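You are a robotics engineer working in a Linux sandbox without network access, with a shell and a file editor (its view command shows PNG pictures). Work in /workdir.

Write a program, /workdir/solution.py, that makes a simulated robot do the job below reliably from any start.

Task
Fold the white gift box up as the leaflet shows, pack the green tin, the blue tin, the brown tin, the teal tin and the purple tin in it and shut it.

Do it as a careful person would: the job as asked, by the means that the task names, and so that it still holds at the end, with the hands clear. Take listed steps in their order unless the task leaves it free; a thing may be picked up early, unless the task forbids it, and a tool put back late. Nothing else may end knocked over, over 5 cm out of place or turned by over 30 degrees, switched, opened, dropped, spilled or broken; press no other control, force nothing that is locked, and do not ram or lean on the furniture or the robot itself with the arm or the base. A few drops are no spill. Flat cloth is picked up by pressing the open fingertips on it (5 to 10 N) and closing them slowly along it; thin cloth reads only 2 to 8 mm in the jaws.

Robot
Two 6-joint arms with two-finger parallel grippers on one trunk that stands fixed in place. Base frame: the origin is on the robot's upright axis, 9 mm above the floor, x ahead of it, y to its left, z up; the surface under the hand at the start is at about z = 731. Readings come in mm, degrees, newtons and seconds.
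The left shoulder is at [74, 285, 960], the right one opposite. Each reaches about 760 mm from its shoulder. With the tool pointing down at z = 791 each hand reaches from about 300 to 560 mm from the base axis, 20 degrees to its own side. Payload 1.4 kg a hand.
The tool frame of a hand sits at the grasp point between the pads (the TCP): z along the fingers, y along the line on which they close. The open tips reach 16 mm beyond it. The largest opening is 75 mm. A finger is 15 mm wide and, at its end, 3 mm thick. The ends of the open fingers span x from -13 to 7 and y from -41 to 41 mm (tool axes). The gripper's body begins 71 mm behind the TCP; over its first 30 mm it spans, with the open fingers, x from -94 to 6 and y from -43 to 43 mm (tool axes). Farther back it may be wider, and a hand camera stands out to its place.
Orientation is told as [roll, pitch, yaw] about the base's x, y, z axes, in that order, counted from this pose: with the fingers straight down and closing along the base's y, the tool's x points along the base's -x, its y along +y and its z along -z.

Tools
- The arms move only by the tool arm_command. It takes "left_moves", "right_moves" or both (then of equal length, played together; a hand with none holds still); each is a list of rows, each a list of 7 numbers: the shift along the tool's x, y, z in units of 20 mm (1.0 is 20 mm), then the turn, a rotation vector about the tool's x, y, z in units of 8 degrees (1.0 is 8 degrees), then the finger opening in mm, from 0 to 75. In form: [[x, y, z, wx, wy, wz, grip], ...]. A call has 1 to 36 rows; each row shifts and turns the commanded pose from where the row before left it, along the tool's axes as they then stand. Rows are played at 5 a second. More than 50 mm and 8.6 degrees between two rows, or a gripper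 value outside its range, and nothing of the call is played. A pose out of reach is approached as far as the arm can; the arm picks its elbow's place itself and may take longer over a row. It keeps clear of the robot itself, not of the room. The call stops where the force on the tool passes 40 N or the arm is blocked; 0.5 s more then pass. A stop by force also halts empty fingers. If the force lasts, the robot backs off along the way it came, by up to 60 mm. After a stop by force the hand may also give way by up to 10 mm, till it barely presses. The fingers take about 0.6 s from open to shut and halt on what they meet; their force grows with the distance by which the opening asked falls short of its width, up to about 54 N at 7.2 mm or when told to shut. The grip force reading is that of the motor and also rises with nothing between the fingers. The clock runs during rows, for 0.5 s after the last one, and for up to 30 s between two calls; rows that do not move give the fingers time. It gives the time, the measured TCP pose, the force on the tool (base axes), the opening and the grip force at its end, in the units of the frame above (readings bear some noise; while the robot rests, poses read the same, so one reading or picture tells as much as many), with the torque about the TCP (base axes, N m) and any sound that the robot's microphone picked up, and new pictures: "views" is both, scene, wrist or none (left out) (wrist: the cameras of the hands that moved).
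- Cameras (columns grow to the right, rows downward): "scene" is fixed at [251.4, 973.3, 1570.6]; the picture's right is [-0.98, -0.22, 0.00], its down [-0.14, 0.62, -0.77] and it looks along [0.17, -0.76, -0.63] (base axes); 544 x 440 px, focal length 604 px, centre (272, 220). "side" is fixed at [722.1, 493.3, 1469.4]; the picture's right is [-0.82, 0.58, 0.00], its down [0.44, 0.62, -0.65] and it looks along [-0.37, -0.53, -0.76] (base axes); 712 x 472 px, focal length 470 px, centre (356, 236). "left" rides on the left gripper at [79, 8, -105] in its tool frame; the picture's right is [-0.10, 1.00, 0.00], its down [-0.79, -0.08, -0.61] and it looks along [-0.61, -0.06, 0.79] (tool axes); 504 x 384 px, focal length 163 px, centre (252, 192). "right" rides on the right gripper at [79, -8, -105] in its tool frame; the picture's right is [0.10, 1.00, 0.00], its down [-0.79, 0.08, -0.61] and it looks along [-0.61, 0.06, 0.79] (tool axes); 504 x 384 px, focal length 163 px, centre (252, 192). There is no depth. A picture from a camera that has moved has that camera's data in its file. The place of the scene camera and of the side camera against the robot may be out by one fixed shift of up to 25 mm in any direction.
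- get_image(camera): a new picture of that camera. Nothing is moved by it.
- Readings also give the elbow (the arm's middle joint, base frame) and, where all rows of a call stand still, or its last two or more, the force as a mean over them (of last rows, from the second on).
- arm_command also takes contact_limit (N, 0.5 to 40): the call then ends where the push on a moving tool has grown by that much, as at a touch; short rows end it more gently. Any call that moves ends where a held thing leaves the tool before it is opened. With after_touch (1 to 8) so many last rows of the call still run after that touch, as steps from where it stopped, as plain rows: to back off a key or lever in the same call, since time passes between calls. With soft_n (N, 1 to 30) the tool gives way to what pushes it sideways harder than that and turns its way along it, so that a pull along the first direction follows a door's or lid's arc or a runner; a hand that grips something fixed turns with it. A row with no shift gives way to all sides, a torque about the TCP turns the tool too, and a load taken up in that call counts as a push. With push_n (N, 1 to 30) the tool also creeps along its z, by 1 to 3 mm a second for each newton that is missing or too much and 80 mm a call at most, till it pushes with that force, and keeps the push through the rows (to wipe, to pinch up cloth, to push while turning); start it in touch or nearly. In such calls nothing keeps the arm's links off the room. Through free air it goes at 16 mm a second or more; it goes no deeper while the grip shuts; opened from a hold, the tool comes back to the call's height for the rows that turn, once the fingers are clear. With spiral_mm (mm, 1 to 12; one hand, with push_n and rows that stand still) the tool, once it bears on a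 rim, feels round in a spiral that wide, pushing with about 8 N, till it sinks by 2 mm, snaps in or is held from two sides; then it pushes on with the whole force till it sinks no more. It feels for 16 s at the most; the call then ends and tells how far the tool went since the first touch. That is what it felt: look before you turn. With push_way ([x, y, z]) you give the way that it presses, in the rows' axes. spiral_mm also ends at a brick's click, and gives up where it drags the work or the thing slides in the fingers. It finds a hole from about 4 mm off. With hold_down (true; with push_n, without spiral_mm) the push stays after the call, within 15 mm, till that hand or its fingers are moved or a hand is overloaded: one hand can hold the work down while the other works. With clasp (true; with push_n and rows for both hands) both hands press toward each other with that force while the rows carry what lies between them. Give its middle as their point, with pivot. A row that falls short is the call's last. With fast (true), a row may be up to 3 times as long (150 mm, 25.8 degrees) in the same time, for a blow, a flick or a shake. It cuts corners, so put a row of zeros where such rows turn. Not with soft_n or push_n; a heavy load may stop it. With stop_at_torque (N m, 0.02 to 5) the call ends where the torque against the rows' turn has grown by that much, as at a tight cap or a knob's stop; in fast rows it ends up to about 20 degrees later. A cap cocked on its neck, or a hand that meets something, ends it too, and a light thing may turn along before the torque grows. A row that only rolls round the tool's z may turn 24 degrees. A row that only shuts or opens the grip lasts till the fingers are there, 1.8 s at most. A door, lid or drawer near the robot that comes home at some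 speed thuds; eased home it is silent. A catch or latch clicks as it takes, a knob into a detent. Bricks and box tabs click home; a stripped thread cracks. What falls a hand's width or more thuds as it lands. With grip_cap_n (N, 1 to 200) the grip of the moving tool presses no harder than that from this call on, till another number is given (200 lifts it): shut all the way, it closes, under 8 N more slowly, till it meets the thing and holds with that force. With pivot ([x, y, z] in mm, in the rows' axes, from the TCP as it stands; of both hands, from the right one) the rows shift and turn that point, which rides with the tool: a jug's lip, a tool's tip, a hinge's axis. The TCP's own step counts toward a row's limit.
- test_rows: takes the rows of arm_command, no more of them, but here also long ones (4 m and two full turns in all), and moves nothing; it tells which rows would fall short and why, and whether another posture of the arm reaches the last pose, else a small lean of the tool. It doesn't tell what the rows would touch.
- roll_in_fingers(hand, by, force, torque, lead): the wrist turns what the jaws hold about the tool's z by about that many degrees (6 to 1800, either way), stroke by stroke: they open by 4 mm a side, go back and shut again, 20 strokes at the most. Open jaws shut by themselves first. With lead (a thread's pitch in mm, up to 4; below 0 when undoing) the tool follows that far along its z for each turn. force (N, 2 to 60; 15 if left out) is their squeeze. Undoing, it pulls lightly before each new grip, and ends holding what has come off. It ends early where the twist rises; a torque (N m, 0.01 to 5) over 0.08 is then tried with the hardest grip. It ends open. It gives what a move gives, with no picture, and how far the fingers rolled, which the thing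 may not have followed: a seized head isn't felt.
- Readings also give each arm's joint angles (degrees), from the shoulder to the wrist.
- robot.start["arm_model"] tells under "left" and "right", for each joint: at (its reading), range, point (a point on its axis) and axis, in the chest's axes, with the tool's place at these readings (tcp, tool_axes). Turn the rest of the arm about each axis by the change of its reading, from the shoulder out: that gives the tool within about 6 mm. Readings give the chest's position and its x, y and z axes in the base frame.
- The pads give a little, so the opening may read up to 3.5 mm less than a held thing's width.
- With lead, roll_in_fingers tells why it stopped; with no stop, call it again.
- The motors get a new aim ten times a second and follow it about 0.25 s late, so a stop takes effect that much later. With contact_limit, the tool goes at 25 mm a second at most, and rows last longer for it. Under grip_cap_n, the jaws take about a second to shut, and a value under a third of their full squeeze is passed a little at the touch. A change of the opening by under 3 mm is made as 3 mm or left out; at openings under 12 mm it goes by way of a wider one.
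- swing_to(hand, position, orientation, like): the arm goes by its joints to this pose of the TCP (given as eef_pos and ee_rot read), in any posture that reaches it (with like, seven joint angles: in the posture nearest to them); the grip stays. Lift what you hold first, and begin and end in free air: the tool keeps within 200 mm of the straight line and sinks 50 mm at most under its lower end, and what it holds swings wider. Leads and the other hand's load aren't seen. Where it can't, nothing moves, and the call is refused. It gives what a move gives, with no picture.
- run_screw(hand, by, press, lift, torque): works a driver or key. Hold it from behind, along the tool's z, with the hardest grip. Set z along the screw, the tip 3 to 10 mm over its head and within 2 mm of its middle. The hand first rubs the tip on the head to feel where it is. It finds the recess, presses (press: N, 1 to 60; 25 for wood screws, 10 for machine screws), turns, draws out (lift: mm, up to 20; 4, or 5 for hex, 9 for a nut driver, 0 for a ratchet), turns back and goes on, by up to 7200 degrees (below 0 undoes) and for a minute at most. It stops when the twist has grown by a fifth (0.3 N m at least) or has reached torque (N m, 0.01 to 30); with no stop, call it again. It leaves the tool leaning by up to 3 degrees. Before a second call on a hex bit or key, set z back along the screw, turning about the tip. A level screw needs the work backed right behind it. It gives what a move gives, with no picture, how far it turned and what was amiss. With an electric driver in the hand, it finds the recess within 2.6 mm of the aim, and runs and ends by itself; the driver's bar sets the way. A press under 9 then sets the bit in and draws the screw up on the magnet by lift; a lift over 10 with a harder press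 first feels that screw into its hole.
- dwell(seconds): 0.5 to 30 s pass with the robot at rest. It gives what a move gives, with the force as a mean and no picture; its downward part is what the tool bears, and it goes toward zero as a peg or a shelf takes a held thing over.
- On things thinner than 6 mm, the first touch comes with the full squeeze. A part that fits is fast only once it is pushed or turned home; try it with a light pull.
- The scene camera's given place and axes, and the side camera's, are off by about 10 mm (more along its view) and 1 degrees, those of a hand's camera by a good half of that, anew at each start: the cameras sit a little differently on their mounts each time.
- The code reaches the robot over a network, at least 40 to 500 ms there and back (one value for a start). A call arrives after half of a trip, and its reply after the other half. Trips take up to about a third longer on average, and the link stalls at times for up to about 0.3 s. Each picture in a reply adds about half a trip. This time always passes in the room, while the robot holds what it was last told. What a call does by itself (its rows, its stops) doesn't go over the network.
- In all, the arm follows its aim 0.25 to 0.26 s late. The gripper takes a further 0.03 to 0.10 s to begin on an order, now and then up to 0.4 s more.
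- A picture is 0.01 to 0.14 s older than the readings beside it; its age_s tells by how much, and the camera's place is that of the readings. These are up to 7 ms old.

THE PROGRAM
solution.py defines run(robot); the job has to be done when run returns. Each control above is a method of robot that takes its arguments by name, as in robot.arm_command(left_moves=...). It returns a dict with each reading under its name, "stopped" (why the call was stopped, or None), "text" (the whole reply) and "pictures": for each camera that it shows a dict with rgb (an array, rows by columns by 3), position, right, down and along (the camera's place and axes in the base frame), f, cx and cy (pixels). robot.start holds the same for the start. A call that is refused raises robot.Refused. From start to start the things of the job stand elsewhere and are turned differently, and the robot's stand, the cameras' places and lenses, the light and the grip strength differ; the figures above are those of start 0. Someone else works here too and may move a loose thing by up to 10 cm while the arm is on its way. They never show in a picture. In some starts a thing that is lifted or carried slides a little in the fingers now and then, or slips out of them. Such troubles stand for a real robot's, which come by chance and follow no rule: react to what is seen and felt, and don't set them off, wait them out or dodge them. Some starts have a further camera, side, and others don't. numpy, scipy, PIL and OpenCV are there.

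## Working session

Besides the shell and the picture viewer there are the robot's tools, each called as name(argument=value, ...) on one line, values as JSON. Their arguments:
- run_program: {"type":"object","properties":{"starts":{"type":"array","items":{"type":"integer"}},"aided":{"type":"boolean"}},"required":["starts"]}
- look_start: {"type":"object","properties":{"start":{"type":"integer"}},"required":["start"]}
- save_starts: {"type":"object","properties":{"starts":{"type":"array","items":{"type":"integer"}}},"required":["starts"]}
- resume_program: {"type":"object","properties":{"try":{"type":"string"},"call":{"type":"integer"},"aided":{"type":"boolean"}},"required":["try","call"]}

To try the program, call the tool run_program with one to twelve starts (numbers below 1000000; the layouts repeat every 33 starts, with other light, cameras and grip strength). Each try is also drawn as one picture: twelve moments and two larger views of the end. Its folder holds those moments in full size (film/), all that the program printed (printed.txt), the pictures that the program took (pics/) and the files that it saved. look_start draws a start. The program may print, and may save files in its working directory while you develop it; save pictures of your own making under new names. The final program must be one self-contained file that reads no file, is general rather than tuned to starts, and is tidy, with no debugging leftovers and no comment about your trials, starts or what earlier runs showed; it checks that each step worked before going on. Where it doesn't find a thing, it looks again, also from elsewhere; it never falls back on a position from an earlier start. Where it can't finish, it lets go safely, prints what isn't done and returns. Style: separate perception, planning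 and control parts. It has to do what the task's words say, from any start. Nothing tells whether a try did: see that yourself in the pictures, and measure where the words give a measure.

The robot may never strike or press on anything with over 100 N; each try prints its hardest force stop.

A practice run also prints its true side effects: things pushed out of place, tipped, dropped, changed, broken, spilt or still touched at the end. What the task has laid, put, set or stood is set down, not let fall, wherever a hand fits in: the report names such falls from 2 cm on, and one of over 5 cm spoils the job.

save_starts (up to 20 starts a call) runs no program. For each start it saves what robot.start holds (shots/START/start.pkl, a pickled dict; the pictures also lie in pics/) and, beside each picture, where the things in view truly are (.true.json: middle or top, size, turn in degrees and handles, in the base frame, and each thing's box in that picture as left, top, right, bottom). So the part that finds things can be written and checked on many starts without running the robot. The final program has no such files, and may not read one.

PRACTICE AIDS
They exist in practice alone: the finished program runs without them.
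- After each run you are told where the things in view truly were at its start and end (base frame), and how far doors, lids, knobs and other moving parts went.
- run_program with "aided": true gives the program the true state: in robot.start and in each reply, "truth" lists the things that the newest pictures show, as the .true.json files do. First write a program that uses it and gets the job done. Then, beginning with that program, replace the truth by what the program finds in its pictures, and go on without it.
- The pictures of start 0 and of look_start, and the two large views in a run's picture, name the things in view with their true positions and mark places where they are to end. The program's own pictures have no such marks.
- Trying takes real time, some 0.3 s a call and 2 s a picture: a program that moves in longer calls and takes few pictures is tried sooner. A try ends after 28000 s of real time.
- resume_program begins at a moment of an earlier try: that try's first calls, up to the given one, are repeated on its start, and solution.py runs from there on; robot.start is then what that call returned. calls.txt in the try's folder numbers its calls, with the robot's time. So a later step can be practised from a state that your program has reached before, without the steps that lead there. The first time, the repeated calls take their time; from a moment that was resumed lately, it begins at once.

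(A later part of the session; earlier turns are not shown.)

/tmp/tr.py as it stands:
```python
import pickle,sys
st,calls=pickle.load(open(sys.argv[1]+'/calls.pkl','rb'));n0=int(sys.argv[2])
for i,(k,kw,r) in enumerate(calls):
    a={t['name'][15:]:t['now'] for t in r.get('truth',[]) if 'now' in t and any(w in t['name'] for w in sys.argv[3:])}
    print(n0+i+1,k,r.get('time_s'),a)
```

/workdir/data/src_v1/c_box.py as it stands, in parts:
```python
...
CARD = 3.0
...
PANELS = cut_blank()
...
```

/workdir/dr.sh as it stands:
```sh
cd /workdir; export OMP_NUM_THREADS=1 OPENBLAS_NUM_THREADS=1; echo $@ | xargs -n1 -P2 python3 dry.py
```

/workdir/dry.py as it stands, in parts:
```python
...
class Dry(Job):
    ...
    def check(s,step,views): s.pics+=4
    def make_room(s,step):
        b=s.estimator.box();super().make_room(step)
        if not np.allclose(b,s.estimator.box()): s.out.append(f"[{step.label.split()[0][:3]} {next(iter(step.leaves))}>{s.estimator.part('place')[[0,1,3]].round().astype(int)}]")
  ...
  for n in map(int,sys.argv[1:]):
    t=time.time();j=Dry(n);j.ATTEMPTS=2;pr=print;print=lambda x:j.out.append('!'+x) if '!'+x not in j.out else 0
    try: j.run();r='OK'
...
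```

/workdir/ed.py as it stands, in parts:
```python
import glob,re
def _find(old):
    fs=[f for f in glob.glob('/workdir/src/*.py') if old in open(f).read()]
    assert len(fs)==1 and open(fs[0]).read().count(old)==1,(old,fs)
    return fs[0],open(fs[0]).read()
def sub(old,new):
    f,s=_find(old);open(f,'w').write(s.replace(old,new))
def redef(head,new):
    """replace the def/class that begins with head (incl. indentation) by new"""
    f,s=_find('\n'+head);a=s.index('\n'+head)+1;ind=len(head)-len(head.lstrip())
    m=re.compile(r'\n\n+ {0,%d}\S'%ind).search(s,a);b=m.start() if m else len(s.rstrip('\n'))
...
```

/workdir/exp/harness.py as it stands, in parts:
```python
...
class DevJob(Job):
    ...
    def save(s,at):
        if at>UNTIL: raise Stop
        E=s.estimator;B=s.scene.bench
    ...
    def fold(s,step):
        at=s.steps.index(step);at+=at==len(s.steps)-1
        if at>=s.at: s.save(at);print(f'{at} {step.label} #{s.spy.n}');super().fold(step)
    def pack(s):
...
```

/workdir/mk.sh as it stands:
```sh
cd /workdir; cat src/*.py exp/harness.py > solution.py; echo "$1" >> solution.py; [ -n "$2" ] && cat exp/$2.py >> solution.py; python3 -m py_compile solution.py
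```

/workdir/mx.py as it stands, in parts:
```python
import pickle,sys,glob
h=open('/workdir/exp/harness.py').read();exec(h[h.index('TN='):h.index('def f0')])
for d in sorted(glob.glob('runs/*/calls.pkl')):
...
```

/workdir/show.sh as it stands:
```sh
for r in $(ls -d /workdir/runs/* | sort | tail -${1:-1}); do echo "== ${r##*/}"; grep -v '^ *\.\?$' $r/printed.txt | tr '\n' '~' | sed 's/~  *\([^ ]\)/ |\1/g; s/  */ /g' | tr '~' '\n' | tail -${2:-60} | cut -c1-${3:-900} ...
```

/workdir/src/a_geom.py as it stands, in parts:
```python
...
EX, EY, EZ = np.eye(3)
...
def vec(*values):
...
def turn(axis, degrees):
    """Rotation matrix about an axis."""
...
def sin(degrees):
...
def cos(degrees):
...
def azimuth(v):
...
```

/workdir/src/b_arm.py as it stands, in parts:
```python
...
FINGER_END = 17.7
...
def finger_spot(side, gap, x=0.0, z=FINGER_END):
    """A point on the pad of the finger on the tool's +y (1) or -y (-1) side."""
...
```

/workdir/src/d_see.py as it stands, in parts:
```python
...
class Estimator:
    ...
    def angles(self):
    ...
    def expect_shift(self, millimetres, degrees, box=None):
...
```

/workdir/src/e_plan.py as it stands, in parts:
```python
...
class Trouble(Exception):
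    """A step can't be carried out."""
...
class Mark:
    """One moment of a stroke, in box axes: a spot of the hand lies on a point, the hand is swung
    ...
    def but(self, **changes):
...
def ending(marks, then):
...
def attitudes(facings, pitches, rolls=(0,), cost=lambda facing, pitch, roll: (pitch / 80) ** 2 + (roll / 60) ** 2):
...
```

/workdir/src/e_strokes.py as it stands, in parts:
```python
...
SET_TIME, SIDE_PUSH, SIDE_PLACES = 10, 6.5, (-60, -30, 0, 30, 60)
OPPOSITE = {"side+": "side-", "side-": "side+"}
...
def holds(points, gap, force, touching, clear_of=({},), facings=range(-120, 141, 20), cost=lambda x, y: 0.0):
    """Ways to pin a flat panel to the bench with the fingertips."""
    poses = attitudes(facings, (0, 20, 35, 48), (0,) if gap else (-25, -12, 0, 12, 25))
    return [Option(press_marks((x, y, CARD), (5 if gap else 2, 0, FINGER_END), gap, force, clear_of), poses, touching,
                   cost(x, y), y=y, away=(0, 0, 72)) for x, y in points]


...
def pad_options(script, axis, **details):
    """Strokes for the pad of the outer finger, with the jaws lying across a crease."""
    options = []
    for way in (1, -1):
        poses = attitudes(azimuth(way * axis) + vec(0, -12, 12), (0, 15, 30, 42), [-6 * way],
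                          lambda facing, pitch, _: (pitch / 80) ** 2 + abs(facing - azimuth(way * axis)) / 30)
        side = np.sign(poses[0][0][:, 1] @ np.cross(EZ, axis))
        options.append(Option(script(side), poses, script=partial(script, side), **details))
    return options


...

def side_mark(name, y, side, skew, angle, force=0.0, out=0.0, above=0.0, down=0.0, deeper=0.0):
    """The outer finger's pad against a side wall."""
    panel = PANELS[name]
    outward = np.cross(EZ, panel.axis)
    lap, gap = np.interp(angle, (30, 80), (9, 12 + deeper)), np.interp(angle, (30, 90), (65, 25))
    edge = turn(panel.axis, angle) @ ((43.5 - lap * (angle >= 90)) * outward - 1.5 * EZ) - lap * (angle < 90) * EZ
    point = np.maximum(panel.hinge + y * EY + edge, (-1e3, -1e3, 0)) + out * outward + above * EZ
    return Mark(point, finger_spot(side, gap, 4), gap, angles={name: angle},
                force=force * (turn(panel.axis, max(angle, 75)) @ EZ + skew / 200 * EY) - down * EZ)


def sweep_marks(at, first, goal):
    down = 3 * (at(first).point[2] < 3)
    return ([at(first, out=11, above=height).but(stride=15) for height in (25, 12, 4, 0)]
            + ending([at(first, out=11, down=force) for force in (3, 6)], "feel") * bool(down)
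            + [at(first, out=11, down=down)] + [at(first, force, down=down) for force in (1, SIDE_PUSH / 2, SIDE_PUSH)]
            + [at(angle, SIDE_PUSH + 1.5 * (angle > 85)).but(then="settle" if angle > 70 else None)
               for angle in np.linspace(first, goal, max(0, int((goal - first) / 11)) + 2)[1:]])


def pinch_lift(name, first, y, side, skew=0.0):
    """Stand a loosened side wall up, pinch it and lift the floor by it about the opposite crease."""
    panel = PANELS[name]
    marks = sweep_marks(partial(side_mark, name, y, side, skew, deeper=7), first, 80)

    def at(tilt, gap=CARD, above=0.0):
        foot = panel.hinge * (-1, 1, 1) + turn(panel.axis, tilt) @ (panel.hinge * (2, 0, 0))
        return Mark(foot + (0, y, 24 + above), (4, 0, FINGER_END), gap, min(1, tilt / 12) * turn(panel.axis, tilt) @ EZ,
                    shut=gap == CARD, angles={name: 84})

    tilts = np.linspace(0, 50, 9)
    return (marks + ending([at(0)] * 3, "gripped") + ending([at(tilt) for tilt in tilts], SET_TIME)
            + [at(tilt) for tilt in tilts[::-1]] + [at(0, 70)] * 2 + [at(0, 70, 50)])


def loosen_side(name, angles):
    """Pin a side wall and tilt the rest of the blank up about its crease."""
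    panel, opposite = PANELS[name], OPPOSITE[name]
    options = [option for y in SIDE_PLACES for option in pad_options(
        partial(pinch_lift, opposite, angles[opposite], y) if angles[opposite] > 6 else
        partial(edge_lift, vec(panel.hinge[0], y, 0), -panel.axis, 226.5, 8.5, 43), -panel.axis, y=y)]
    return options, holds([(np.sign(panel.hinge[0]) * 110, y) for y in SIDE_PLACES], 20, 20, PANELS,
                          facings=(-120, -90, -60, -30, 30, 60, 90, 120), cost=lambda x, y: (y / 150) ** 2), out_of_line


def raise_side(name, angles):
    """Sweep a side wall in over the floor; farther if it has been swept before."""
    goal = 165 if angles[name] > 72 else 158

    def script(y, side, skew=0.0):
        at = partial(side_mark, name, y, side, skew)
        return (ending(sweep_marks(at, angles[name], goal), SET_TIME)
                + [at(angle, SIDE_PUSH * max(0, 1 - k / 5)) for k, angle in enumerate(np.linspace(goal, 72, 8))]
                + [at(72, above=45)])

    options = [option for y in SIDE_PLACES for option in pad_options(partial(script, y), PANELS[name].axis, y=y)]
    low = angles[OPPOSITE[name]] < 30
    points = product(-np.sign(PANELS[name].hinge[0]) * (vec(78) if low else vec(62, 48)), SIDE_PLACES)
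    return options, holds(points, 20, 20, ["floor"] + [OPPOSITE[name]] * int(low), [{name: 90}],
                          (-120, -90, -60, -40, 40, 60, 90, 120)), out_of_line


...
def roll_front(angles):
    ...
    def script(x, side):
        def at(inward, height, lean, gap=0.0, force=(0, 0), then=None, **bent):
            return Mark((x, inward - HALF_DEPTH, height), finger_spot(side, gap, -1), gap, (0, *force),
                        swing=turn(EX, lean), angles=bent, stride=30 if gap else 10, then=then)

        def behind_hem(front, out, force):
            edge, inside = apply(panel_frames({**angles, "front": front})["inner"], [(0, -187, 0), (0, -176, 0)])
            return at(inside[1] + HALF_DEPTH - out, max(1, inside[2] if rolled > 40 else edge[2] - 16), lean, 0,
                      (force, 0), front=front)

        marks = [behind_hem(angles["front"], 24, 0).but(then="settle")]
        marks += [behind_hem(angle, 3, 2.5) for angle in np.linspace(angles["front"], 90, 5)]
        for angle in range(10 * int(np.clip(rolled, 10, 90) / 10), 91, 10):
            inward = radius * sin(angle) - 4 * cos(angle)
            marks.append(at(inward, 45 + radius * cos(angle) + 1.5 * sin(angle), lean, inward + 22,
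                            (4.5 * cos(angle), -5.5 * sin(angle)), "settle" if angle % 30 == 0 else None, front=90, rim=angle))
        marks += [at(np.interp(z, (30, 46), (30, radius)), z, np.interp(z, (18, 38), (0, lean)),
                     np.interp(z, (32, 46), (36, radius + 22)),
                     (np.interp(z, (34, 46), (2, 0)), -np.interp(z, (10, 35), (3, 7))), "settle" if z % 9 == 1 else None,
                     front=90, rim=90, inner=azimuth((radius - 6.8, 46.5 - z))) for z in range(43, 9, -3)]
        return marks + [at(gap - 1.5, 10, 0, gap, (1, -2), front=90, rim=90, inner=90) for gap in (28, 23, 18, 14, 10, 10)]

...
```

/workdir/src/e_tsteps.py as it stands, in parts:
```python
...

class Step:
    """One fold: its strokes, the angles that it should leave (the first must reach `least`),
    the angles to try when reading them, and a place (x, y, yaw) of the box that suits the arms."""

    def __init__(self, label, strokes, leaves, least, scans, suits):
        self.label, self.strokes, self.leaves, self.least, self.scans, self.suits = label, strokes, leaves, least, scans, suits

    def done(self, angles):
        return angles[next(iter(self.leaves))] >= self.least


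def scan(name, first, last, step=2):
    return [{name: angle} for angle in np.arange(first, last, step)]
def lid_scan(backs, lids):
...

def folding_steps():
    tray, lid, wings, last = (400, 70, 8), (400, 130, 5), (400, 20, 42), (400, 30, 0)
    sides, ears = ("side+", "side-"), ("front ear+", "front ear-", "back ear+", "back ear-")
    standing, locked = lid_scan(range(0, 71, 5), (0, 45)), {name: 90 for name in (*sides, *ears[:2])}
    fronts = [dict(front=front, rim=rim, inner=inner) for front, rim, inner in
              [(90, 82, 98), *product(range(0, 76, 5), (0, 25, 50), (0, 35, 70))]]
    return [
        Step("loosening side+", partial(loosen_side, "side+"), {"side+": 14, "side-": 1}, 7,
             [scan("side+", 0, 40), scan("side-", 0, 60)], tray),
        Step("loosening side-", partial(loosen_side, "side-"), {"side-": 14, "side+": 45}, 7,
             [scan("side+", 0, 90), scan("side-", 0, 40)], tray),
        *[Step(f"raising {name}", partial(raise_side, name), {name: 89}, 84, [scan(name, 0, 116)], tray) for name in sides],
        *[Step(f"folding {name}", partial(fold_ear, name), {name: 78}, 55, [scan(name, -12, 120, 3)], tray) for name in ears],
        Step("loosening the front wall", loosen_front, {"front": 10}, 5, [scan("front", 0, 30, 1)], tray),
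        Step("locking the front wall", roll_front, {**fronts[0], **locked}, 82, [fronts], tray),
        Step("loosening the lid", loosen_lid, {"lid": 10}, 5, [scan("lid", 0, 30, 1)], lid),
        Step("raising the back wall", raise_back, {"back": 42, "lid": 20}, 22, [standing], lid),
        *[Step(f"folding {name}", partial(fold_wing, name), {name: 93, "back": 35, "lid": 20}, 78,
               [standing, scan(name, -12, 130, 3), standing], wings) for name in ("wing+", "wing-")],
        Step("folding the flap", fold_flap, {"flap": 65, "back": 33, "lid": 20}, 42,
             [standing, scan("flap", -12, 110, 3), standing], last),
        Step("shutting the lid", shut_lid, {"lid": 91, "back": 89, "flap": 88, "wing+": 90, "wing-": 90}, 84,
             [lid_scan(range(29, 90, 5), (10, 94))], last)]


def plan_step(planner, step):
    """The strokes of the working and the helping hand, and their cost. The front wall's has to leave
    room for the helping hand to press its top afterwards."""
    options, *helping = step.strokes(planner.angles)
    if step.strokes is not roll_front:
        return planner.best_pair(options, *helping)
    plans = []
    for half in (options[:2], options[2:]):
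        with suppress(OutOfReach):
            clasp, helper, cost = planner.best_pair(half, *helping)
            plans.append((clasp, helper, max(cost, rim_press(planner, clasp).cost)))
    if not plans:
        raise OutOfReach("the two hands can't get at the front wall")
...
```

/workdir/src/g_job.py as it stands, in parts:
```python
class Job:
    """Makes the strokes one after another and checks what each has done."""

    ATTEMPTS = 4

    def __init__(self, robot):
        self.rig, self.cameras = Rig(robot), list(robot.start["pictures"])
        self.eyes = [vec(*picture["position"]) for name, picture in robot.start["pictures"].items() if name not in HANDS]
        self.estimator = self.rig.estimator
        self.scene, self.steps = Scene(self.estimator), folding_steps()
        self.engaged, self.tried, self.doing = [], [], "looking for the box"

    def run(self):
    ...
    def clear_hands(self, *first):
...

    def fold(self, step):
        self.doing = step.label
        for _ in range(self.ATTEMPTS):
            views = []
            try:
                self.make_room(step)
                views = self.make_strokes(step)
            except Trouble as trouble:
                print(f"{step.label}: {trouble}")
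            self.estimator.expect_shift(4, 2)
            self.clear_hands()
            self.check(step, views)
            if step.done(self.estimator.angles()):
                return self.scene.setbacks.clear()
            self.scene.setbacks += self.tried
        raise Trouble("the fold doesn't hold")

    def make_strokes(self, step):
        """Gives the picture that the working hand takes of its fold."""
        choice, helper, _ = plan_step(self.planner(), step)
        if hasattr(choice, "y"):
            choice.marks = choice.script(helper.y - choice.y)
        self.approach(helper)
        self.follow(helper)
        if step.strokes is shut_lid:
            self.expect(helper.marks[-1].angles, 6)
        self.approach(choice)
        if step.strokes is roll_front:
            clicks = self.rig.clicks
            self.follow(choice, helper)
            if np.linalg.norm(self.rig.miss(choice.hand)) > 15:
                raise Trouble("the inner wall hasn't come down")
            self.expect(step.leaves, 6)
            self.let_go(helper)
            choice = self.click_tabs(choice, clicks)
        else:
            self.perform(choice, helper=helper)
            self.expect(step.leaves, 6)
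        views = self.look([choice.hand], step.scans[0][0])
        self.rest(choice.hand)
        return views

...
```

```bash
cd /workdir && cat > /tmp/e.py <<'E'
exec(open('/workdir/ed.py').read())
sub('''    poses = attitudes(facings, (0, 20, 35, 48), (0,) if gap else (-25, -12, 0, 12, 25))
''','''    poses = attitudes(facings, (0, 20, 34, 42), (0,) if gap else (-25, -12, 0, 12, 25),
                      lambda _, pitch, roll: (np.hypot(pitch, 1.3 * roll) / 45) ** 4 + pitch / 300)
''')
sub("azimuth(way * axis) + vec(0, -12, 12)","azimuth(way * axis) + vec(0, -9, 9)")
sub("abs(facing - azimuth(way * axis)) / 30)","abs(facing - azimuth(way * axis)) / 15)")
redef("def sweep_marks","")
redef("def side_mark",'''
def side_mark(name, y, side, skew, angle, force=0.0, out=0.0, above=0.0, down=0.0):
    """The outer finger's pad against a side wall."""
    panel = PANELS[name]
    outward = np.cross(EZ, panel.axis)
    lap, gap = np.interp(angle, (30, 80), (9, 13)), np.interp(angle, (30, 90), (65, 25))
    edge = turn(panel.axis, angle) @ ((43.5 - lap * (angle >= 90)) * outward - 1.5 * EZ) - lap * (angle < 90) * EZ
    point = np.maximum(panel.hinge + y * EY + edge, (-1e3, -1e3, 0)) + out * outward + above * EZ
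    return Mark(point, finger_spot(side, gap, 4), gap, angles={name: angle},
                force=force * (turn(panel.axis, max(angle, 75)) @ EZ + skew / 200 * EY) - down * EZ)
''')
redef("def pinch_lift",'''
def pinch_lift(name, y, *_):
    """Pinch a side wall that stands and lift the floor by it about the opposite crease."""
    panel = PANELS[name]

    def at(tilt, gap=CARD, above=0.0):
        foot = panel.hinge * (-1, 1, 1) + turn(panel.axis, tilt) @ (panel.hinge * (2, 0, 0))
        return Mark(foot + (0, y, 24 + above), (4, 0, FINGER_END), gap, min(1, tilt / 12) * turn(panel.axis, tilt) @ EZ,
                    shut=gap == CARD, angles={name: 84})

    tilts = np.linspace(0, 50, 9)
    return ([at(0, 60).but(then="settle")] + [at(0, gap) for gap in (40, 25, 15, 8)] + ending([at(0)] * 3, "gripped")
            + ending([at(tilt) for tilt in tilts], SET_TIME) + [at(tilt) for tilt in tilts[::-1]]
            + [at(0, 70)] * 2 + [at(0, 70, 50)])
''')
sub("partial(pinch_lift, opposite, angles[opposite], y) if angles[opposite] > 6 else","partial(pinch_lift, opposite, y) if angles[opposite] > 40 else")
sub('''    """Sweep a side wall in over the floor; farther if it has been swept before."""
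    goal = 165 if angles[name] > 72 else 158

    def script(y, side, skew=0.0):
        at = partial(side_mark, name, y, side, skew)
        return (ending(sweep_marks(at, angles[name], goal), SET_TIME)
                + [at(angle, SIDE_PUSH * max(0, 1 - k / 5)) for k, angle in enumerate(np.linspace(goal, 72, 8))]
                + [at(72, above=45)])
''','''    """Sweep a side wall in over the floor as far as it goes. One that has been bent before yields more easily at first."""
    first, goal = angles[name], 145

    def push(angle):
        share = np.interp(first, (20, 50), (1, 0.3)) + (angle - first) / (0.5 * first + 13)
        return SIDE_PUSH * min(1, share) + 1.5 * (angle > 125)

    def script(y, side, skew=0.0):
        at = partial(side_mark, name, y, side, skew)
        down = 3 * (at(first).point[2] < 3)
        return (ending([at(first, out=11, above=height).but(stride=15) for height in (25, 12)], "settle")
                + [at(first, out=11, above=height) for height in (4, 0)]
                + ending([at(first, out=11, down=force) for force in (3, 6)], "feel") * bool(down)
                + [at(first, out=11, down=down)] + [at(first, push(first) * share, down=down) for share in (0.15, 0.5, 1)]
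                + ending([at(angle, push(angle)) for angle in np.linspace(first, goal, 13)[1:]], 2 * SET_TIME)
                + [at(angle, SIDE_PUSH * max(0, 1 - k / 5)) for k, angle in enumerate(np.linspace(goal, 72, 8))]
                + [at(72, above=45)])
''')
redef("class Step",'''
class Step:
    """One fold: its strokes, the angles that it should leave (the first must reach `least`), the angles to try
    when reading them, a place (x, y, yaw) of the box that suits the arms, and the step that prepares for it."""

    def __init__(self, label, strokes, leaves, least, scans, suits, needs=None):
        self.label, self.strokes, self.leaves, self.least = label, strokes, leaves, least
        self.scans, self.suits, self.needs = scans, suits, needs

    def done(self, angles):
        return angles[next(iter(self.leaves))] >= self.least
''')
redef("def folding_steps",'''
def folding_steps():
    tray, lid, wings, last = (400, 70, 8), (400, 130, 5), (400, 20, 42), (400, 30, 0)
    ears = ("front ear+", "front ear-", "back ear+", "back ear-")
    standing, locked = lid_scan(range(0, 71, 5), (0, 45)), {name: 90 for name in (*OPPOSITE, *ears[:2])}
    fronts = [dict(front=front, rim=rim, inner=inner) for front, rim, inner in
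              [(90, 82, 98), *product(range(0, 76, 5), (0, 25, 50), (0, 35, 70))]]
    steps = []

    def add(*details):
        steps.append(Step(*details))
        return steps[-1]

    def add_side(name, loosening):
        return add(f"raising {name}", partial(raise_side, name), {name: 80}, 73, [scan(name, 0, 100)], tray, loosening)

    first = add("loosening side+", partial(loosen_side, "side+"), {"side+": 12, "side-": 1}, 6,
                [scan("side+", 0, 40), scan("side-", 0, 60)], tray)
    second = add("loosening side-", partial(loosen_side, "side-"), {"side-": 12, "side+": 60}, 6,
                 [scan("side+", 0, 90), scan("side-", 0, 40)], tray, add_side("side+", first))
    add_side("side+", first)
    add_side("side-", second)
    for name in ears:
        add(f"folding {name}", partial(fold_ear, name), {name: 82}, 55, [scan(name, -12, 120, 3)], tray)
    loosening = add("loosening the front wall", loosen_front, {"front": 10}, 5, [scan("front", 0, 30, 1)], tray)
    add("locking the front wall", roll_front, {**fronts[0], **locked}, 82, [fronts], tray, loosening)
    loosening = add("loosening the lid", loosen_lid, {"lid": 10}, 4, [scan("lid", 0, 30, 1)], lid)
    raising = add("raising the back wall", raise_back, {"back": 42, "lid": 20}, 22, [standing], lid, loosening)
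    for name in ("wing+", "wing-"):
        add(f"folding {name}", partial(fold_wing, name), {name: 93, "back": 35, "lid": 20}, 78,
            [standing, scan(name, -12, 130, 3), standing], wings, raising)
    add("folding the flap", fold_flap, {"flap": 65, "back": 33, "lid": 20}, 42,
        [standing, scan("flap", -12, 110, 3), standing], last)
    add("shutting the lid", shut_lid, {"lid": 91, "back": 89, "flap": 88, "wing+": 90, "wing-": 90}, 84,
        [lid_scan(range(29, 90, 5), (10, 94))], last)
    return steps
''')
redef("    def fold(self, step)",'''
    def fold(self, step):
        """Try a step till it holds, each time in another way and with another push."""
        for zeal in (*self.ZEALS, None):
            if step.done(self.estimator.angles()):
                return
            if step.needs:
                self.fold(step.needs)
            self.doing, self.scene.setbacks, views = step.label, self.setbacks.setdefault(step, []), []
            if zeal is None:
                raise Trouble("the fold doesn't hold")
            try:
                self.make_room(step)
                views = self.make_strokes(step, zeal)
            except Trouble as trouble:
                print(f"{step.label}: {trouble}")
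            self.estimator.expect_shift(4, 2)
            self.clear_hands()
            self.check(step, views)
            if not step.done(self.estimator.angles()):
                self.setbacks[step] += self.tried
''')
sub("    ATTEMPTS = 4\n","    ATTEMPTS, ZEALS = 4, (1, 1.15, 1, 0.85, 1.3, 1.1, 1)\n")
sub('self.engaged, self.tried, self.doing = [], [], "looking for the box"','self.engaged, self.tried, self.setbacks, self.doing = [], [], {}, "looking for the box"')
sub("def make_strokes(self, step):","def make_strokes(self, step, zeal):")
sub('''            choice.marks = choice.script(helper.y - choice.y)
''','''            choice.marks = choice.script(helper.y - choice.y)
        choice.marks = [mark.but(force=mark.force * (zeal, zeal, 1)) for mark in choice.marks]
''')
E
python3 /tmp/e.py; sed -i 's/j.ATTEMPTS=2;/j.ATTEMPTS=2;j.ZEALS=(1,1);/' dry.py; python3 tr.py 068_start5 225 350 | cut -c1-170 | tail -60;  grep -v '^ *\.\?$' runs/068_start5/printed.txt | grep -A28 '^8 ' | cut -c1-200
```

```text
263 arm 26 l[-9 245 60]F[0 0 -1]g50 r[15 -165 60]F[0 0 -1]g50 [418 119 739 19 0] front=6
264 arm 23 r[-239 -429 238]F[2 -0 1]g75 [418 119 739 19 0]
265 arm 31 l[35 208 238]F[4 -1 1]g75 [418 119 739 19 0]
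270 arm 23 l[1 65 71]F[1 -0 -0]g40 [418 119 739 19 0]
272 arm 11 l[-1 66 1]F[1 0 8]g40 [418 119 739 19 0]
273 arm 4 l[-2 68 -1]F[-1 2 27]g40 [418 119 739 19 0]
274 arm 24 r[42 -202 97]F[-7 0 1]g0 [418 119 739 19 0]
276 arm 36 l[-3 67 -1]F[-2 1 29]g40 r[41 -83 42]F[-0 -1 12]g52 [418 119 739 19 0] inner=16 front ear-=114 rim=59 front=94 front ear+=114
277 arm 17 l[-3 67 -1]F[-0 0 28]g40 r[45 -77 49]F[-2 1 12]g11 [418 119 739 19 0] inner=19 rim=66 front=92 side-=84 side+=84
278 arm 9 l[-3 65 74]F[-0 1 -1]g40 [418 119 739 19 0]
279 arm 11 r[28 -115 114]F[5 2 -0]g26 [399 150 739 19 0] inner=9 rim=37 front=52 side-=81 side+=80 front ear+=82
280 arm 26 r[-231 -467 236]F[1 -1 1]g75 [399 150 739 19 0] front ear-=82
281 arm 22 l[44 173 236]F[2 -1 -0]g75 [399 150 739 19 0]
286 arm 21 l[3 68 74]F[-2 2 1]g40 [399 150 739 19 0]
288 arm 11 l[2 66 0]F[1 -0 9]g40 [399 150 739 19 0]
289 arm 4 l[0 68 -1]F[1 -1 28]g40 [399 150 739 19 0]
290 arm 24 r[-45 -132 100]F[2 0 -1]g0 [399 150 739 19 0]
292 arm 36 l[-1 68 -1]F[1 -1 28]g40 r[-56 -100 14]F[-1 -1 8]g14 [399 150 739 19 0] inner=4 rim=23 front=73 side-=66 side+=78
293 arm 2 l[-3 66 2]F[1 -1 1]g40 r[-56 -98 16]F[0 0 2]g10 [399 150 739 19 0] inner=3 front ear-=85 rim=20 front=81 side-=65
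294 arm 3 l[-1 68 -1]F[-2 1 28]g40 r[-56 -97 16]F[-0 0 7]g10 [399 150 739 19 0]
295 arm 9 l[-0 66 69]F[0 2 -1]g40 [399 150 739 19 0] front ear+=87
296 arm 12 l[63 -96 80]F[-6 5 1]g0 [405 161 741 19 2] front=78
298 arm 3 l[70 -99 56]F[0 0 1]g0 r[-56 -98 17]F[-0 -2 2]g10 [407 161 740 18 1]
299 arm 1 l[68 -98 56]F[1 1 -1]g0 [407 161 740 18 1]
300 arm 1 l[65 -99 57]F[2 -1 -2]g0 [407 161 740 18 1]
301 arm 1 l[66 -98 59]F[3 -2 0]g0 [407 161 740 18 1]
302 arm 23 l[52 -86 26]F[1 -2 26]g0 r[-53 -99 16]F[-0 -1 4]g10 [406 161 739 18 0] side+=92 front ear+=97
303 dwe 0 [406 161 739 18 0]
304 arm 8 l[57 -94 89]F[4 -1 -2]g0 r[-56 -98 17]F[-2 -1 6]g10 [410 162 740 18 1] side+=81 front ear+=87
306 arm 36 l[20 160 230]F[-2 1 -1]g75 [409 163 740 18 1]
307 arm 2 l[30 165 235]F[-2 0 -2]g75 [409 163 740 18 1]
308 arm 10 r[-67 -119 82]F[1 1 -1]g26 [396 176 739 16 0] inner=7 front ear-=72 rim=32 front=46 front ear+=82
309 arm 24 r[-210 -503 236]F[3 -2 1]g75 [396 176 739 16 0]
314 arm 22 l[4 67 70]F[-0 0 1]g40 [396 176 739 16 0] front=42
316 arm 11 l[3 67 1]F[-2 1 8]g40 [396 176 739 16 0]
317 arm 4 l[3 69 -1]F[-3 1 28]g39 [396 176 739 16 0]
318 arm 26 r[42 -150 98]F[-3 -1 -1]g0 [396 176 739 16 0]
320 arm 36 l[3 68 -1]F[-2 1 30]g39 r[44 -78 49]F[-7 -2 13]g15 [396 176 739 16 0] inner=17 front ear-=114 rim=96 front=60 side+=88 front ear+=104
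321 arm 2 l[3 68 -1]F[-2 1 30]g39 r[45 -76 49]F[-4 -1 12]g11 [396 176 739 16 0]
322 arm 9 l[-4 67 70]F[0 -0 -2]g40 [406 181 739 17 0] front ear-=112
323 arm 11 r[15 -95 108]F[3 2 -0]g26 [393 197 739 16 0] inner=9 front ear-=82 rim=54 front=42 side+=80 front ear+=82
324 arm 28 r[-213 -523 235]F[1 -0 1]g75 [393 197 739 16 0] side-=81
325 arm 22 l[27 129 234]F[-1 -0 -1]g75 [393 197 739 16 0]
330 arm 22 l[3 68 69]F[-4 2 0]g40 [393 197 739 16 0]
332 arm 11 l[6 68 1]F[2 0 11]g40 [393 197 739 16 0]
333 arm 4 l[6 69 -1]F[-1 -1 28]g40 [393 197 739 16 0]
334 arm 26 r[-45 -139 98]F[0 -1 -2]g0 [393 197 739 16 0]
336 arm 36 l[6 69 -1]F[-0 -0 31]g40 r[-44 -87 14]F[1 1 3]g15 [393 197 739 16 0] inner=28 front ear-=101 rim=145 front=-0
337 arm 2 l[6 69 -1]F[-0 0 30]g40 r[-44 -87 15]F[5 2 3]g10 [393 197 739 16 0] inner=34 front ear-=99 rim=140 side-=79
338 arm 9 l[7 68 71]F[1 -0 -2]g40 [393 197 739 16 0] front ear+=100
339 arm 17 l[72 -92 85]F[0 2 1]g0 [393 197 739 16 0]
341 arm 3 l[69 -93 56]F[-1 1 2]g0 r[-44 -88 15]F[0 0 4]g10 [393 197 739 16 0]
342 arm 1 l[69 -94 57]F[-2 1 0]g0 [393 197 739 16 0]
343 arm 1 l[72 -95 61]F[3 -2 -0]g0 [393 197 739 16 0]
344 arm 23 l[61 -67 -0]F[-0 -1 19]g0 r[-44 -88 15]F[-1 -0 3]g10 [393 197 739 16 0] side+=69 front ear+=170
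345 dwe 0 [393 197 739 16 0]
346 arm 8 l[72 -95 94]F[-0 1 -2]g0 r[-44 -88 15]F[-2 -0 5]g10 [393 197 739 16 0] front ear+=102
348 arm 28 l[-84 161 235]F[2 -3 1]g75 [393 197 739 16 0]
349 arm 10 r[-58 -90 80]F[1 0 -0]g26 [386 196 739 14 0] inner=17 front ear-=82 rim=83 front=19
350 arm 28 r[-187 -530 237]F[1 0 -0]g75 [386 196 739 14 0]
8 loosening the front wall #215
    l[0 60](40,-0,0) #217  0.3
    r[0 -195](-0,15,6) #221  1.2
  check #233 box[383 44 736 -3] err[2 -3 -1 -1] front=10/12
9 locking the front wall #233
  goal [423 119 21] []
    r[0 -165](-30,20,0) #237  0.8 -0.1
    r[0 -165](-15,20,0) #249  0.7 0.1
    r[0 -165](-15,20,0) #261  0.3 0.4
  moved #269 box[423 115 737 18] err[5 -4 -0 -1]
    l[0 60](40,-0,0) #271  0.1
    r[45 -200](-0,20,0) #275 
locking the front wall: no hand can get there
  check #285 box[404 149 737 19] err[5 -1 0 -0] side+=82/80 side-=80/81 front ear+=89/82 front ear-=90/82 front=52/52 rim=37/37 inner=33/9
    l[0 60](40,-0,0) #287  -0.7
   !! 293 ['stopped in row 2 (right hand): the held thing left the tool; the commanded pose is now the measured one']
    r[-45 -133](-0,20,0) #291 
    l[70 -92](-20,15,-36) #297 
  check #313 box[400 172 737 15] err[4 -4 0 -1] side+=77/80 side-=83/65 front ear+=96/82 front ear-=91/72 front=48/46 rim=35/32 inner=-4/7
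  goal [400 172 15] []
    l[0 60](40,-0,0) #315  0.4
    r[45 -150](-0,32,0) #319 
locking the front wall: no hand can get there
  check #329 box[398 193 738 15] err[5 -4 1 -1] side+=81/80 side-=80/81 front ear+=84/82 front ear-=85/82 front=40/42 rim=36/54 inner=31/9
    l[0 60](40,-0,0) #331  -0.6
    r[-45 -137](-0,20,0) #335 
    l[70 -92](-40,15,-24) #340 
  check #354 box[393 195 738 14] err[7 -1 1 0] side+=77/68 side-=73/77 front ear+=96/102 front ear-=90/82 front=89/19 rim=21/83 inner=35/17
10 loosening the lid #354
```

```bash
cd /workdir && cat > /tmp/e.py <<'E'
exec(open('/workdir/ed.py').read())
sub("inward = radius * sin(angle) - 4 * cos(angle)","inward = (radius - 3) * sin(angle) - 4 * cos(angle)")
sub("np.interp(z, (30, 46), (30, radius)), z,","30, z,")
sub("(36, radius + 22)","(36, radius + 19)")
E
python3 /tmp/e.py
python3 - <<'E'
s=open('/workdir/exp/harness.py').read()
s=s.replace("""        at=s.steps.index(step);at+=at==len(s.steps)-1
        if at>=s.at: s.save(at);print(f'{at} {step.label} #{s.spy.n}');super().fold(step)""","""        if s.deep: return super().fold(step)
        at=s.steps.index(step);at+=at==len(s.steps)-1
        if at>=s.at: s.save(at);print(f'{at} {step.label} #{s.spy.n}');s.deep=1;super().fold(step);s.deep=0
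    deep=0""")
open('/workdir/exp/harness.py','w').write(s)
E
./dr.sh 5 2 1 0; ./mk.sh
```

```text
5 OK 70s [loo front>[398  47   6]] [loo lid>[398 172   6]] [fol wing+>[398  47  38]] [fol flap>[398  22  -2]] drag[ 559 -163]
2 OK 91s [rai side->[375  14  15]] [loo lid>[395 164   7]] [fol wing+>[395  39  39]] [shu lid>[395  39  -1]]
1 OK 89s [fol front ear->[399  73   7]] [loo lid>[399  23  -9]] [fol wing+>[399  23  39]] [shu lid>[399  23  -1]]
0 FAIL raising side+: the fold doesn't hold @fold 70s [loo side+>[351 137  15]] !raising side+: the right hand has no room
```

run_program(starts=[5,2], aided=true)

```text
start 5: the program ran to its end; ended at 1964 s after 1117 calls; force stops 2, the hardest at 45 N; side effects: none; picture: runs/071_start5/film.png
truly, at the start (base frame, mm): white gift box middle [378.0, 47.0, 739.0], turned -2.0 degrees; tin middle [264.0, -175.0, 750.0], turned 125.0 degrees; white gift box inside top [378.0, 49.0, 740.0], turned -2.0 degrees; tin middle [385.0, -234.0, 750.0], turned 14.0 degrees; tin middle [685.0, -129.0, 750.0], turned 140.0 degrees; tin middle [490.0, -208.0, 750.0], turned -169.0 degrees; tin middle [610.0, -216.0, 750.0], turned -102.0 degrees; white gift box left side middle [265.0, 51.0, 739.0], turned to 0.0 degrees (shut 90.0, open 0.0); white gift box left front ear middle [262.0, -69.0, 739.0], turned to 0.0 degrees (shut 90.0, open 0.0); white gift box left back ear middle [269.0, 169.0, 739.0], turned to 0.0 degrees (shut 90.0, open 0.0); white gift box front wall middle [375.0, -71.0, 739.0], turned to -0.0 degrees (shut 90.0, open 0.0); white gift box inner wall middle [373.0, -120.0, 739.0], turned to 0.0 degrees (shut 90.0, open 0.0); white gift box wall top middle [374.0, -96.0,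 739.0], turned to 0.0 degrees (shut 90.0, open 0.0); white gift box back wall middle [382.0, 166.0, 739.0], turned to -0.0 degrees (shut 90.0, open 0.0); white gift box right side middle [491.0, 44.0, 739.0], turned to 0.0 degrees (shut 90.0, open 0.0); driftwood stick middle [289.0, -392.0, 746.0], turned -97.0 degrees
truly, at the end (base frame, mm): white gift box middle [392.0, 23.0, 739.0], turned 2.0 degrees; tin middle [264.0, -175.0, 750.0], turned 125.0 degrees; white gift box inside top [392.0, 25.0, 740.0], turned 2.0 degrees; tin middle [385.0, -234.0, 750.0], turned 14.0 degrees; tin middle [685.0, -129.0, 750.0], turned 140.0 degrees; tin middle [490.0, -208.0, 750.0], turned -169.0 degrees; tin middle [610.0, -216.0, 750.0], turned -102.0 degrees; white gift box lid flap middle [384.0, 269.0, 916.0], turned to 67.3 degrees (shut 90.0, open 0.0); white gift box lid middle [386.0, 216.0, 832.0], turned to 14.7 degrees (shut 90.0, open 0.0); white gift box right lid wing middle [472.0, 208.0, 845.0], turned to 91.9 degrees (shut 90.0, open 0.0); white gift box left lid wing middle [300.0, 203.0, 845.0], turned to 92.7 degrees (shut 90.0, open 0.0); driftwood stick middle [289.0, -392.0, 746.0], turned -97.0 degrees; driftwood stick middle [347.0, -411.0, 746.0], turned -96.0 degrees; driftwood stick middle [409.0, -390.0, 746.0], turned -92.0 degrees; driftwood stick middle [467.0, -428.0, 746.0], turned -100.0 degrees; white gift box back wall middle [388.0, 138.0, 751.0], turned to 34.0 degrees (shut 90.0, open 0.0)
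truly, parts that move: white gift box left side turns from 90 (shut) to 0 (open) degrees: 0 at the start, 0 to 138.3 on the way, 88.4 at the end; white gift box left front ear turns from 90 (shut) to 0 (open) degrees: 0 at the start, -8.3 to 137.7 on the way, 89.6 at the end; white gift box left back ear turns from 90 (shut) to 0 (open) degrees: 0 at the start, -8.2 to 137.3 on the way, 82.5 at the end; white gift box front wall turns from 90 (shut) to 0 (open) degrees: -0 at the start, -0 to 94.3 on the way, 89.5 at the end; white gift box inner wall turns from 90 (shut) to 0 (open) degrees: 0 at the start, -1.2 to 106.4 on the way, 101.9 at the end; white gift box wall top turns from 90 (shut) to 0 (open) degrees: 0 at the start, -1.5 to 92.9 on the way, 76.9 at the end; white gift box back wall turns from 90 (shut) to 0 (open) degrees: -0 at the start, -0.4 to 90.6 on the way, 34 at the end; white gift box right side turns from 90 (shut) to 0 (open) degrees: 0 at the start, 0 to 137.5 on the way, 88.3 at the end
                                                                                                                                                                                                                                                                                                                                                                                                                                                                                                                                                                                                                                                                                                                                                                                                                                                                                                                                                                                                                                                                                                                                                                                                                                                                                                                                                                                                                        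                                                                                                                                                                                                                                                                                                                                                                                                                                                                                                                                                                                                                                                                                                                                                                                                                                                                                                                                                                                                                                                                                                                                                                          .

start 2: the program ran to its end; ended at 499 s after 281 calls; force stops 0; side effects: none; picture: runs/071_start2/film.png
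truly, at the start (base frame, mm): white gift box middle [355.0, 39.0, 744.0], turned -1.0 degrees; tin middle [436.0, -219.0, 756.0], turned 89.0 degrees; white gift box inside top [355.0, 41.0, 746.0], turned -1.0 degrees; tin middle [262.0, -205.0, 756.0], turned -22.0 degrees; tin middle [545.0, -143.0, 756.0], turned -175.0 degrees; tin middle [643.0, -70.0, 756.0], turned 123.0 degrees; tin middle [559.0, -45.0, 756.0], turned 105.0 degrees; white gift box inner wall middle [353.0, -128.0, 744.0], turned to 0.0 degrees (shut 90.0, open 0.0); white gift box wall top middle [353.0, -104.0, 744.0], turned to 0.0 degrees (shut 90.0, open 0.0); white gift box front wall middle [353.0, -79.0, 744.0], turned to -0.0 degrees (shut 90.0, open 0.0); white gift box left side middle [242.0, 41.0, 744.0], turned to 0.0 degrees (shut 90.0, open 0.0); white gift box left front ear middle [240.0, -79.0, 744.0], turned to -0.0 degrees (shut 90.0, open 0.0); white gift box left back ear middle [244.0, 159.0, 744.0], turned to 0.0 degrees (shut 90.0, open 0.0); driftwood stick middle [407.0, -373.0, 751.0], turned -88.0 degrees; driftwood stick middle [287.0, -383.0, 751.0], turned -93.0 degrees; white gift box right front ear middle [466.0, -83.0, 744.0], turned to -0.0 degrees (shut 90.0, open 0.0)
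truly, at the end (base frame, mm): white gift box middle [352.0, 57.0, 744.0], turned 17.0 degrees; tin middle [436.0, -219.0, 756.0], turned 89.0 degrees; white gift box inside top [352.0, 58.0, 746.0], turned 17.0 degrees; tin middle [262.0, -205.0, 756.0], turned -22.0 degrees; tin middle [545.0, -143.0, 756.0], turned -175.0 degrees; tin middle [643.0, -70.0, 756.0], turned 123.0 degrees; tin middle [559.0, -45.0, 756.0], turned 105.0 degrees; driftwood stick middle [347.0, -398.0, 751.0], turned -92.0 degrees; driftwood stick middle [287.0, -383.0, 751.0], turned -93.0 degrees; white gift box right lid wing middle [382.0, 311.0, 745.0], turned to 0.4 degrees (shut 90.0, open 0.0); driftwood stick middle [407.0, -373.0, 751.0], turned -88.0 degrees; white gift box lid middle [284.0, 278.0, 745.0], turned to 0.3 degrees (shut 90.0, open 0.0); driftwood stick middle [467.0, -409.0, 751.0], turned -96.0 degrees; white gift box right back ear middle [425.0, 202.0, 744.0], turned to 0.3 degrees (shut 90.0, open 0.0); white gift box lid flap middle [251.0, 381.0, 745.0], turned to -0.1 degrees (shut 90.0, open 0.0); leaflet middle [626.0, 233.0, 875.0], turned -82.0 degrees
truly, parts that move: white gift box inner wall turns from 90 (shut) to 0 (open) degrees: 0 at the start, 0 to 0.1 on the way, 0 at the end; white gift box wall top turns from 90 (shut) to 0 (open) degrees: 0 at the start, -0.2 to 0 on the way, -0.2 at the end; white gift box front wall turns from 90 (shut) to 0 (open) degrees: -0 at the start, -0 to 0.6 on the way, 0.5 at the end; white gift box left side turns from 90 (shut) to 0 (open) degrees: 0 at the start, -0.1 to 0.4 on the way, 0.2 at the end; white gift box left front ear turns from 90 (shut) to 0 (open) degrees: -0 at the start, -0 to 0.3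 on the way, 0.1 at the end; white gift box left back ear turns from 90 (shut) to 0 (open) degrees: 0 at the start, 0 to 0 on the way, 0 at the end; white gift box right front ear turns from 90 (shut) to 0 (open) degrees: -0 at the start, -0 to 0.1 on the way, 0.1 at the end; white gift box lid turns from 90 (shut) to 0 (open) degrees: 0 at the start, 0 to 0.3 on the way, 0.3 at the end
                                                                                                                                                                                                                                                                                                                                                                                                                                                                                                                                                                                                                                                                                                                                                                                                                                                                                                                                                                                                                                                                                                                                                                                                                                                                                                                                                                                                                                                                                                                                                                                                                                                                                                                                                                                                                                                                                                                                                                                                                                                                                          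                                                                                                                                                                                                                                                                                                                                                                                                                                                                                                        .
```

```bash
cd /workdir && ./show.sh 2
```

```text
== 071_start2
 survey #20 box[360 37 737 -1] err[5 -2 -6 0] |tins br[549 -144]e4 gr[444 -222]e8 bl[267 -206]e5 pu[562 -46]e3 te[657 -79]e16
0 loosening side+ #20 |r[110 -30](90,34,0) #23 0.3 |l[-143 30](-81,15,6) trunk=0 #30 2.2 |check #57 box[358 37 741 -1] err[3 -2 -2 0] side+=1/0 side-=2/-0 |goal [398 12 15] ['purple']
loosening side+: the purple tin isn't where it was |check #66 box[358 37 741 -1] err[3 -2 -2 -0] side+=1/0 side-=2/-0 |goal [358 62 23] [] |r[0 -165](90,-0,0) #72 1.7 -0.6 |r[0 -165](90,-0,0) #90 1.6 -0.2 |moved #102 box[361 58 741 18] err[1 -2 -2 0] |l[110 -30](-60,20,0) #105 0.4 |r[-143 -60](90,42,-6) #112 2.0 |check #139 box[361 60 741 19] err[1 -0 -2 1] side+=1/0 side-=-0/0 |l[110 0](-30,20,0) #142 -0.4 |r[-143 -60](-81,0,6) #149 1.5 |check #176 box[361 60 741 19] err[2 -0 -2 1] side+=1/0 side-=-0/0 |l[110 0](-90,34,0) #179 -0.6 |r[-143 -60](90,15,-6) #186 2.0 |check #213 box[361 60 741 19] err[2 -0 -2 -0] side+=1/0 side-=-0/0 |r[110 -60](60,34,0) #216 0.9 |l[-143 -30](-90,30,6) #223 2.6
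loosening side+: left hand would fall short: row 1 (row 1: the arm would meet the other arm; short by 4.0 mm and 1.0 degrees; no clear posture reaches the last pose from here; it does with the tool turned by [3.0, -12.0, 8.0] degrees about the base axes) |check #244 box[353 57 741 17] err[1 0 -2 0] side+=1/0 side-=2/0 |l[110 -30](-60,20,0) #247 -0.1 |r[-143 -60](90,42,-6) #254 0.9 |check #281 box[353 56 741 17] err[1 -1 -2 0] side+=1/0 side-=-0/0
Not done from loosening side+ on: the fold doesn't hold
END 570s cpu 194s calls 281 views 70 every row is in reach
== 071_start5
 survey #20 box[388 46 733 -2] err[10 -1 -4 0] |tins te[502 -210]e12 pu[621 -218]e12 bl[397 -235]e12 gr[274 -176]e10 br[697 -130]e12
0 loosening side+ #20 |l[110 60](90,-0,0) #23 1.6 |r[-143 30](90,42,-6) #30 4.2 |check #57 box[385 44 734 -2] err[6 -3 -3 0] side+=10/11 side-=0/0
1 raising side+ #57 |l[-78 60](60,-0,0) #60 1.1 |r[146 -30](90,42,6) #67 -0.5 |check #93 box[384 43 735 -2] err[5 -4 -2 0] side+=82/82
2 loosening side- #93 |r[-110 -30](90,-0,0) #96 1.3 |l[92 -30](-90,30,-6) #103 |check #129 box[386 43 735 -2] err[6 -2 -2 -0] side+=79/75 side-=9/13
3 raising side+ #129
4 raising side- #129 |r[48 0](120,34,-0) #132 -1.5 |l[-146 60](-90,42,6) #139 1.6 |check #159 box[386 41 735 -3] err[2 -3 -2 -1] side-=84/83
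5 folding front ear+ #159 |l[0 115](40,-0,0) #162 -0.3 |r[110 -132](-60,-0,0) #169 |check #185 box[386 41 735 -3] err[2 -3 -2 -1] front ear+=83/83
6 folding front ear- #185 |l[0 115](-0,-0,0) #188 0.3 |r[-107 -132](-60,-0,0) #195 |check #211 box[386 41 735 -3] err[2 -3 -2 -1] front ear-=1/81
7 folding back ear+ #211 |r[0 -160](-40,-0,0) #214 -0.2 |l[110 132](75,15,0) #221 |check #237 box[386 41 735 -3] err[2 -3 -2 -1] back ear+=85/84
8 folding back ear- #237 |r[0 -115](20,-0,0) #240 0.1 |l[-108 132](74,-11,-14) #247 |check #263 box[386 41 735 -3] err[2 -3 -2 -1] back ear-=-1/81
9 loosening the front wall #263 |goal [406 66 5] [] |r[0 -165](-30,-0,0) #269 -0.1 0.7 |r[0 -165](-45,-0,0) #287 -0.4 0.3 |moved #299 box[399 62 735 3] err[2 -2 -2 -0] |l[0 60](40,-0,0) #302 0.0 |r[0 -195](-0,15,6) #309 1.0 |check #336 box[398 63 736 3] err[1 -2 -1 -0] front=10/12
10 locking the front wall #336 |goal [418 113 11] [] |r[0 -165](-60,-0,0) #342 -0.3 0.3 |moved #354 box[420 103 736 10] err[5 -5 -1 -1] |l[0 60](40,-0,0) #357 -0.2 |!! 374 ['stopped in row 5 (left hand): the force on the tool passed its limit at 40 N (the readings are from after the '] |r[-45 -199](-0,20,0) #364 
locking the front wall: stopped in row 5 (left hand): the force on the tool passed its limit at 40 N (the readings are from after the stop); the commanded pose is now the measured one |check #386 box[418 108 736 10] err[3 -3 -1 0] side+=76/75 side-=83/81 front ear+=84/83 front ear-=83/81 front=7/6 rim=-1/-1 inner=-1/-1 |goal [418 33 2] [] |r[0 -165](-60,-0,0) #392 0.8 0.7 |r[0 -165](-45,-0,0) #410 0.0 0.3 |moved #422 box[419 41 736 3] err[3 -4 -1 -0] |l[0 60](40,-0,0) #425 -0.3 |!! 466 ['stopped in row 1 (right hand): the force on the tool passed its limit at 45 N (the readings are from after the'] |r[-45 -200](-0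,20,0) #432 
locking the front wall: stopped in row 1 (right hand): the force on the tool passed its limit at 45 N (the readings are from after the stop); the commanded pose is now the measured one |check #478 box[408 70 736 -2] err[2 -4 -1 -1] side+=76/76 side-=83/82 front ear+=84/83 front ear-=83/82 front=59/54 rim=-0/37 inner=35/2 |goal [408 145 22] [] |r[0 -50](60,20,0) #484 0.8 0.1 |r[0 -50](-0,20,0) #504 1.6 0.4 |r[0 -50](15,20,0) #522 1.6 0.2 |r[0 -50](15,20,0) #540 0.8 0.5 |moved #552 box[411 138 736 17] err[4 -3 -1 0]
locking the front wall: the two hands can't get at the front wall |check #558 box[411 138 736 17] err[4 -3 -1 0] side+=76/76 side-=83/82 front ear+=84/83 front ear-=83/82 front=55/53 rim=1/37 inner=36/1 |goal [411 163 9] [] |r[0 -165](-60,-0,0) #564 -3.3 -0.9 0.9 |moved #578 box[419 161 737 14] err[3 -1 -0 -0] |l[0 60](40,-0,0) #581 -0.7 |!! 622 ['stopped in row 3 (right hand): the held thing left the tool; the commanded pose is now the measured one'] |!! 630 ['stopped in row 1 (right hand): the held thing left the tool; the commanded pose is now the measured one'] |!! 650 ['stopped in row 6 (right hand): the held thing left the tool; the commanded pose is now the measured one'] |r[-45 -146](-0,20,0) #588 |l[70 -92](-20,15,-36) #657 |l[70 -92](-20,15,-36) #671 |check #697 box[429 143 737 14] err[4 -1 -0 0] side+=90/88 side-=77/88 front ear+=89/90 front ear-=89/90 front=33/90 rim=52/77 in
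11 loosening the lid #697 |goal [449 143 6] [] |l[-92 0](-90,-0,0) #700 |moved #718 box[451 142 736 7] err[4 -2 -1 -0] side-=78/89 |r[-45 10](-60,-0,12) #721 1.5 |l[0 366](-0,15,-6) #728 1.4 |check #755 box[451 142 737 7] err[4 -2 -0 -0] side-=78/88 lid=10/10
12 raising the back wall #755 |r[-45 -20](-0,20,25) #758 2.3 |l[35 355](0,25,-24) #765 |check #783 box[449 143 737 7] err[2 -1 -0 -0] side-=79/88 back=44/43 lid=15/16
13 folding wing+ #783 |goal [409 43 39] [] |l[-92 0](-90,-0,0) #786 |moved #804 box[418 48 737 40] err[3 -2 -0 1] side-=79/88 |r[-45 10](-30,-0,12) #807 0.6 |l[113 207](-94,17,3) #814 |check #842 box[417 49 737 40] err[3 -1 -0 -0] side-=79/88 back=41/41 lid=15/16 wing+=92/92
14 folding wing- #842 |r[-45 10](-90,-0,12) #845 0.4 |l[-113 211](-86,13,-3) #852 |check #880 box[415 47 737 42] err[4 -4 0 -0] side-=79/88 back=35/35 lid=15/14 wing-=93/93
15 folding the flap #880 |goal [395 22 2] [] |r[-92 -40](90,-0,0) #883 |moved #901 box[395 21 737 2] err[3 -2 0 -0] side-=79/89 rim=70/77 |r[0 -45](-0,-0,12) #904 1.1 |l[0 258](-0,40,27) #911 |check #937 box[394 18 737 2] err[2 -5 0 -0] side-=80/88 rim=69/77 inner=109/102 back=32/34 lid=17/15 flap=65/67
16 pack #937 |tins te[502 -210]e12 pu[621 -218]e12 bl[397 -235]e12 gr[274 -176]e10 br[164 -153]e102
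packing the green tin: the green tin isn't where it was
packing the green tin: the green tin isn't where it was
packing the green tin: the green tin isn't where it was
packing the green tin: the green tin isn't where it was
packing the green tin: the green tin isn't where it was
packing the green tin: the green tin isn't where it was
packing the green tin: the green tin isn't where it was
packing the green tin: the green tin isn't where it was
packing the green tin: the green tin isn't where it was
packing the green tin: the green tin isn't where it was
packing the green tin: the green tin isn't where it was
packing the green tin: the green tin isn't where it was
packing the green tin: the green tin isn't where it was
packing the green tin: the green tin isn't where it was
packing the green tin: the green tin isn't where it was
packing the green tin: the green tin isn't where it was
packing the green tin: the green tin isn't where it was
packing the green tin: the green tin isn't where it was
packing the green tin: the green tin isn't where it was
packing the green tin: the green tin isn't where it was
Not done from packing the green tin on: it can't be got into the box
END 2024s cpu 380s calls 1117 views 310 every row is in reach
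```

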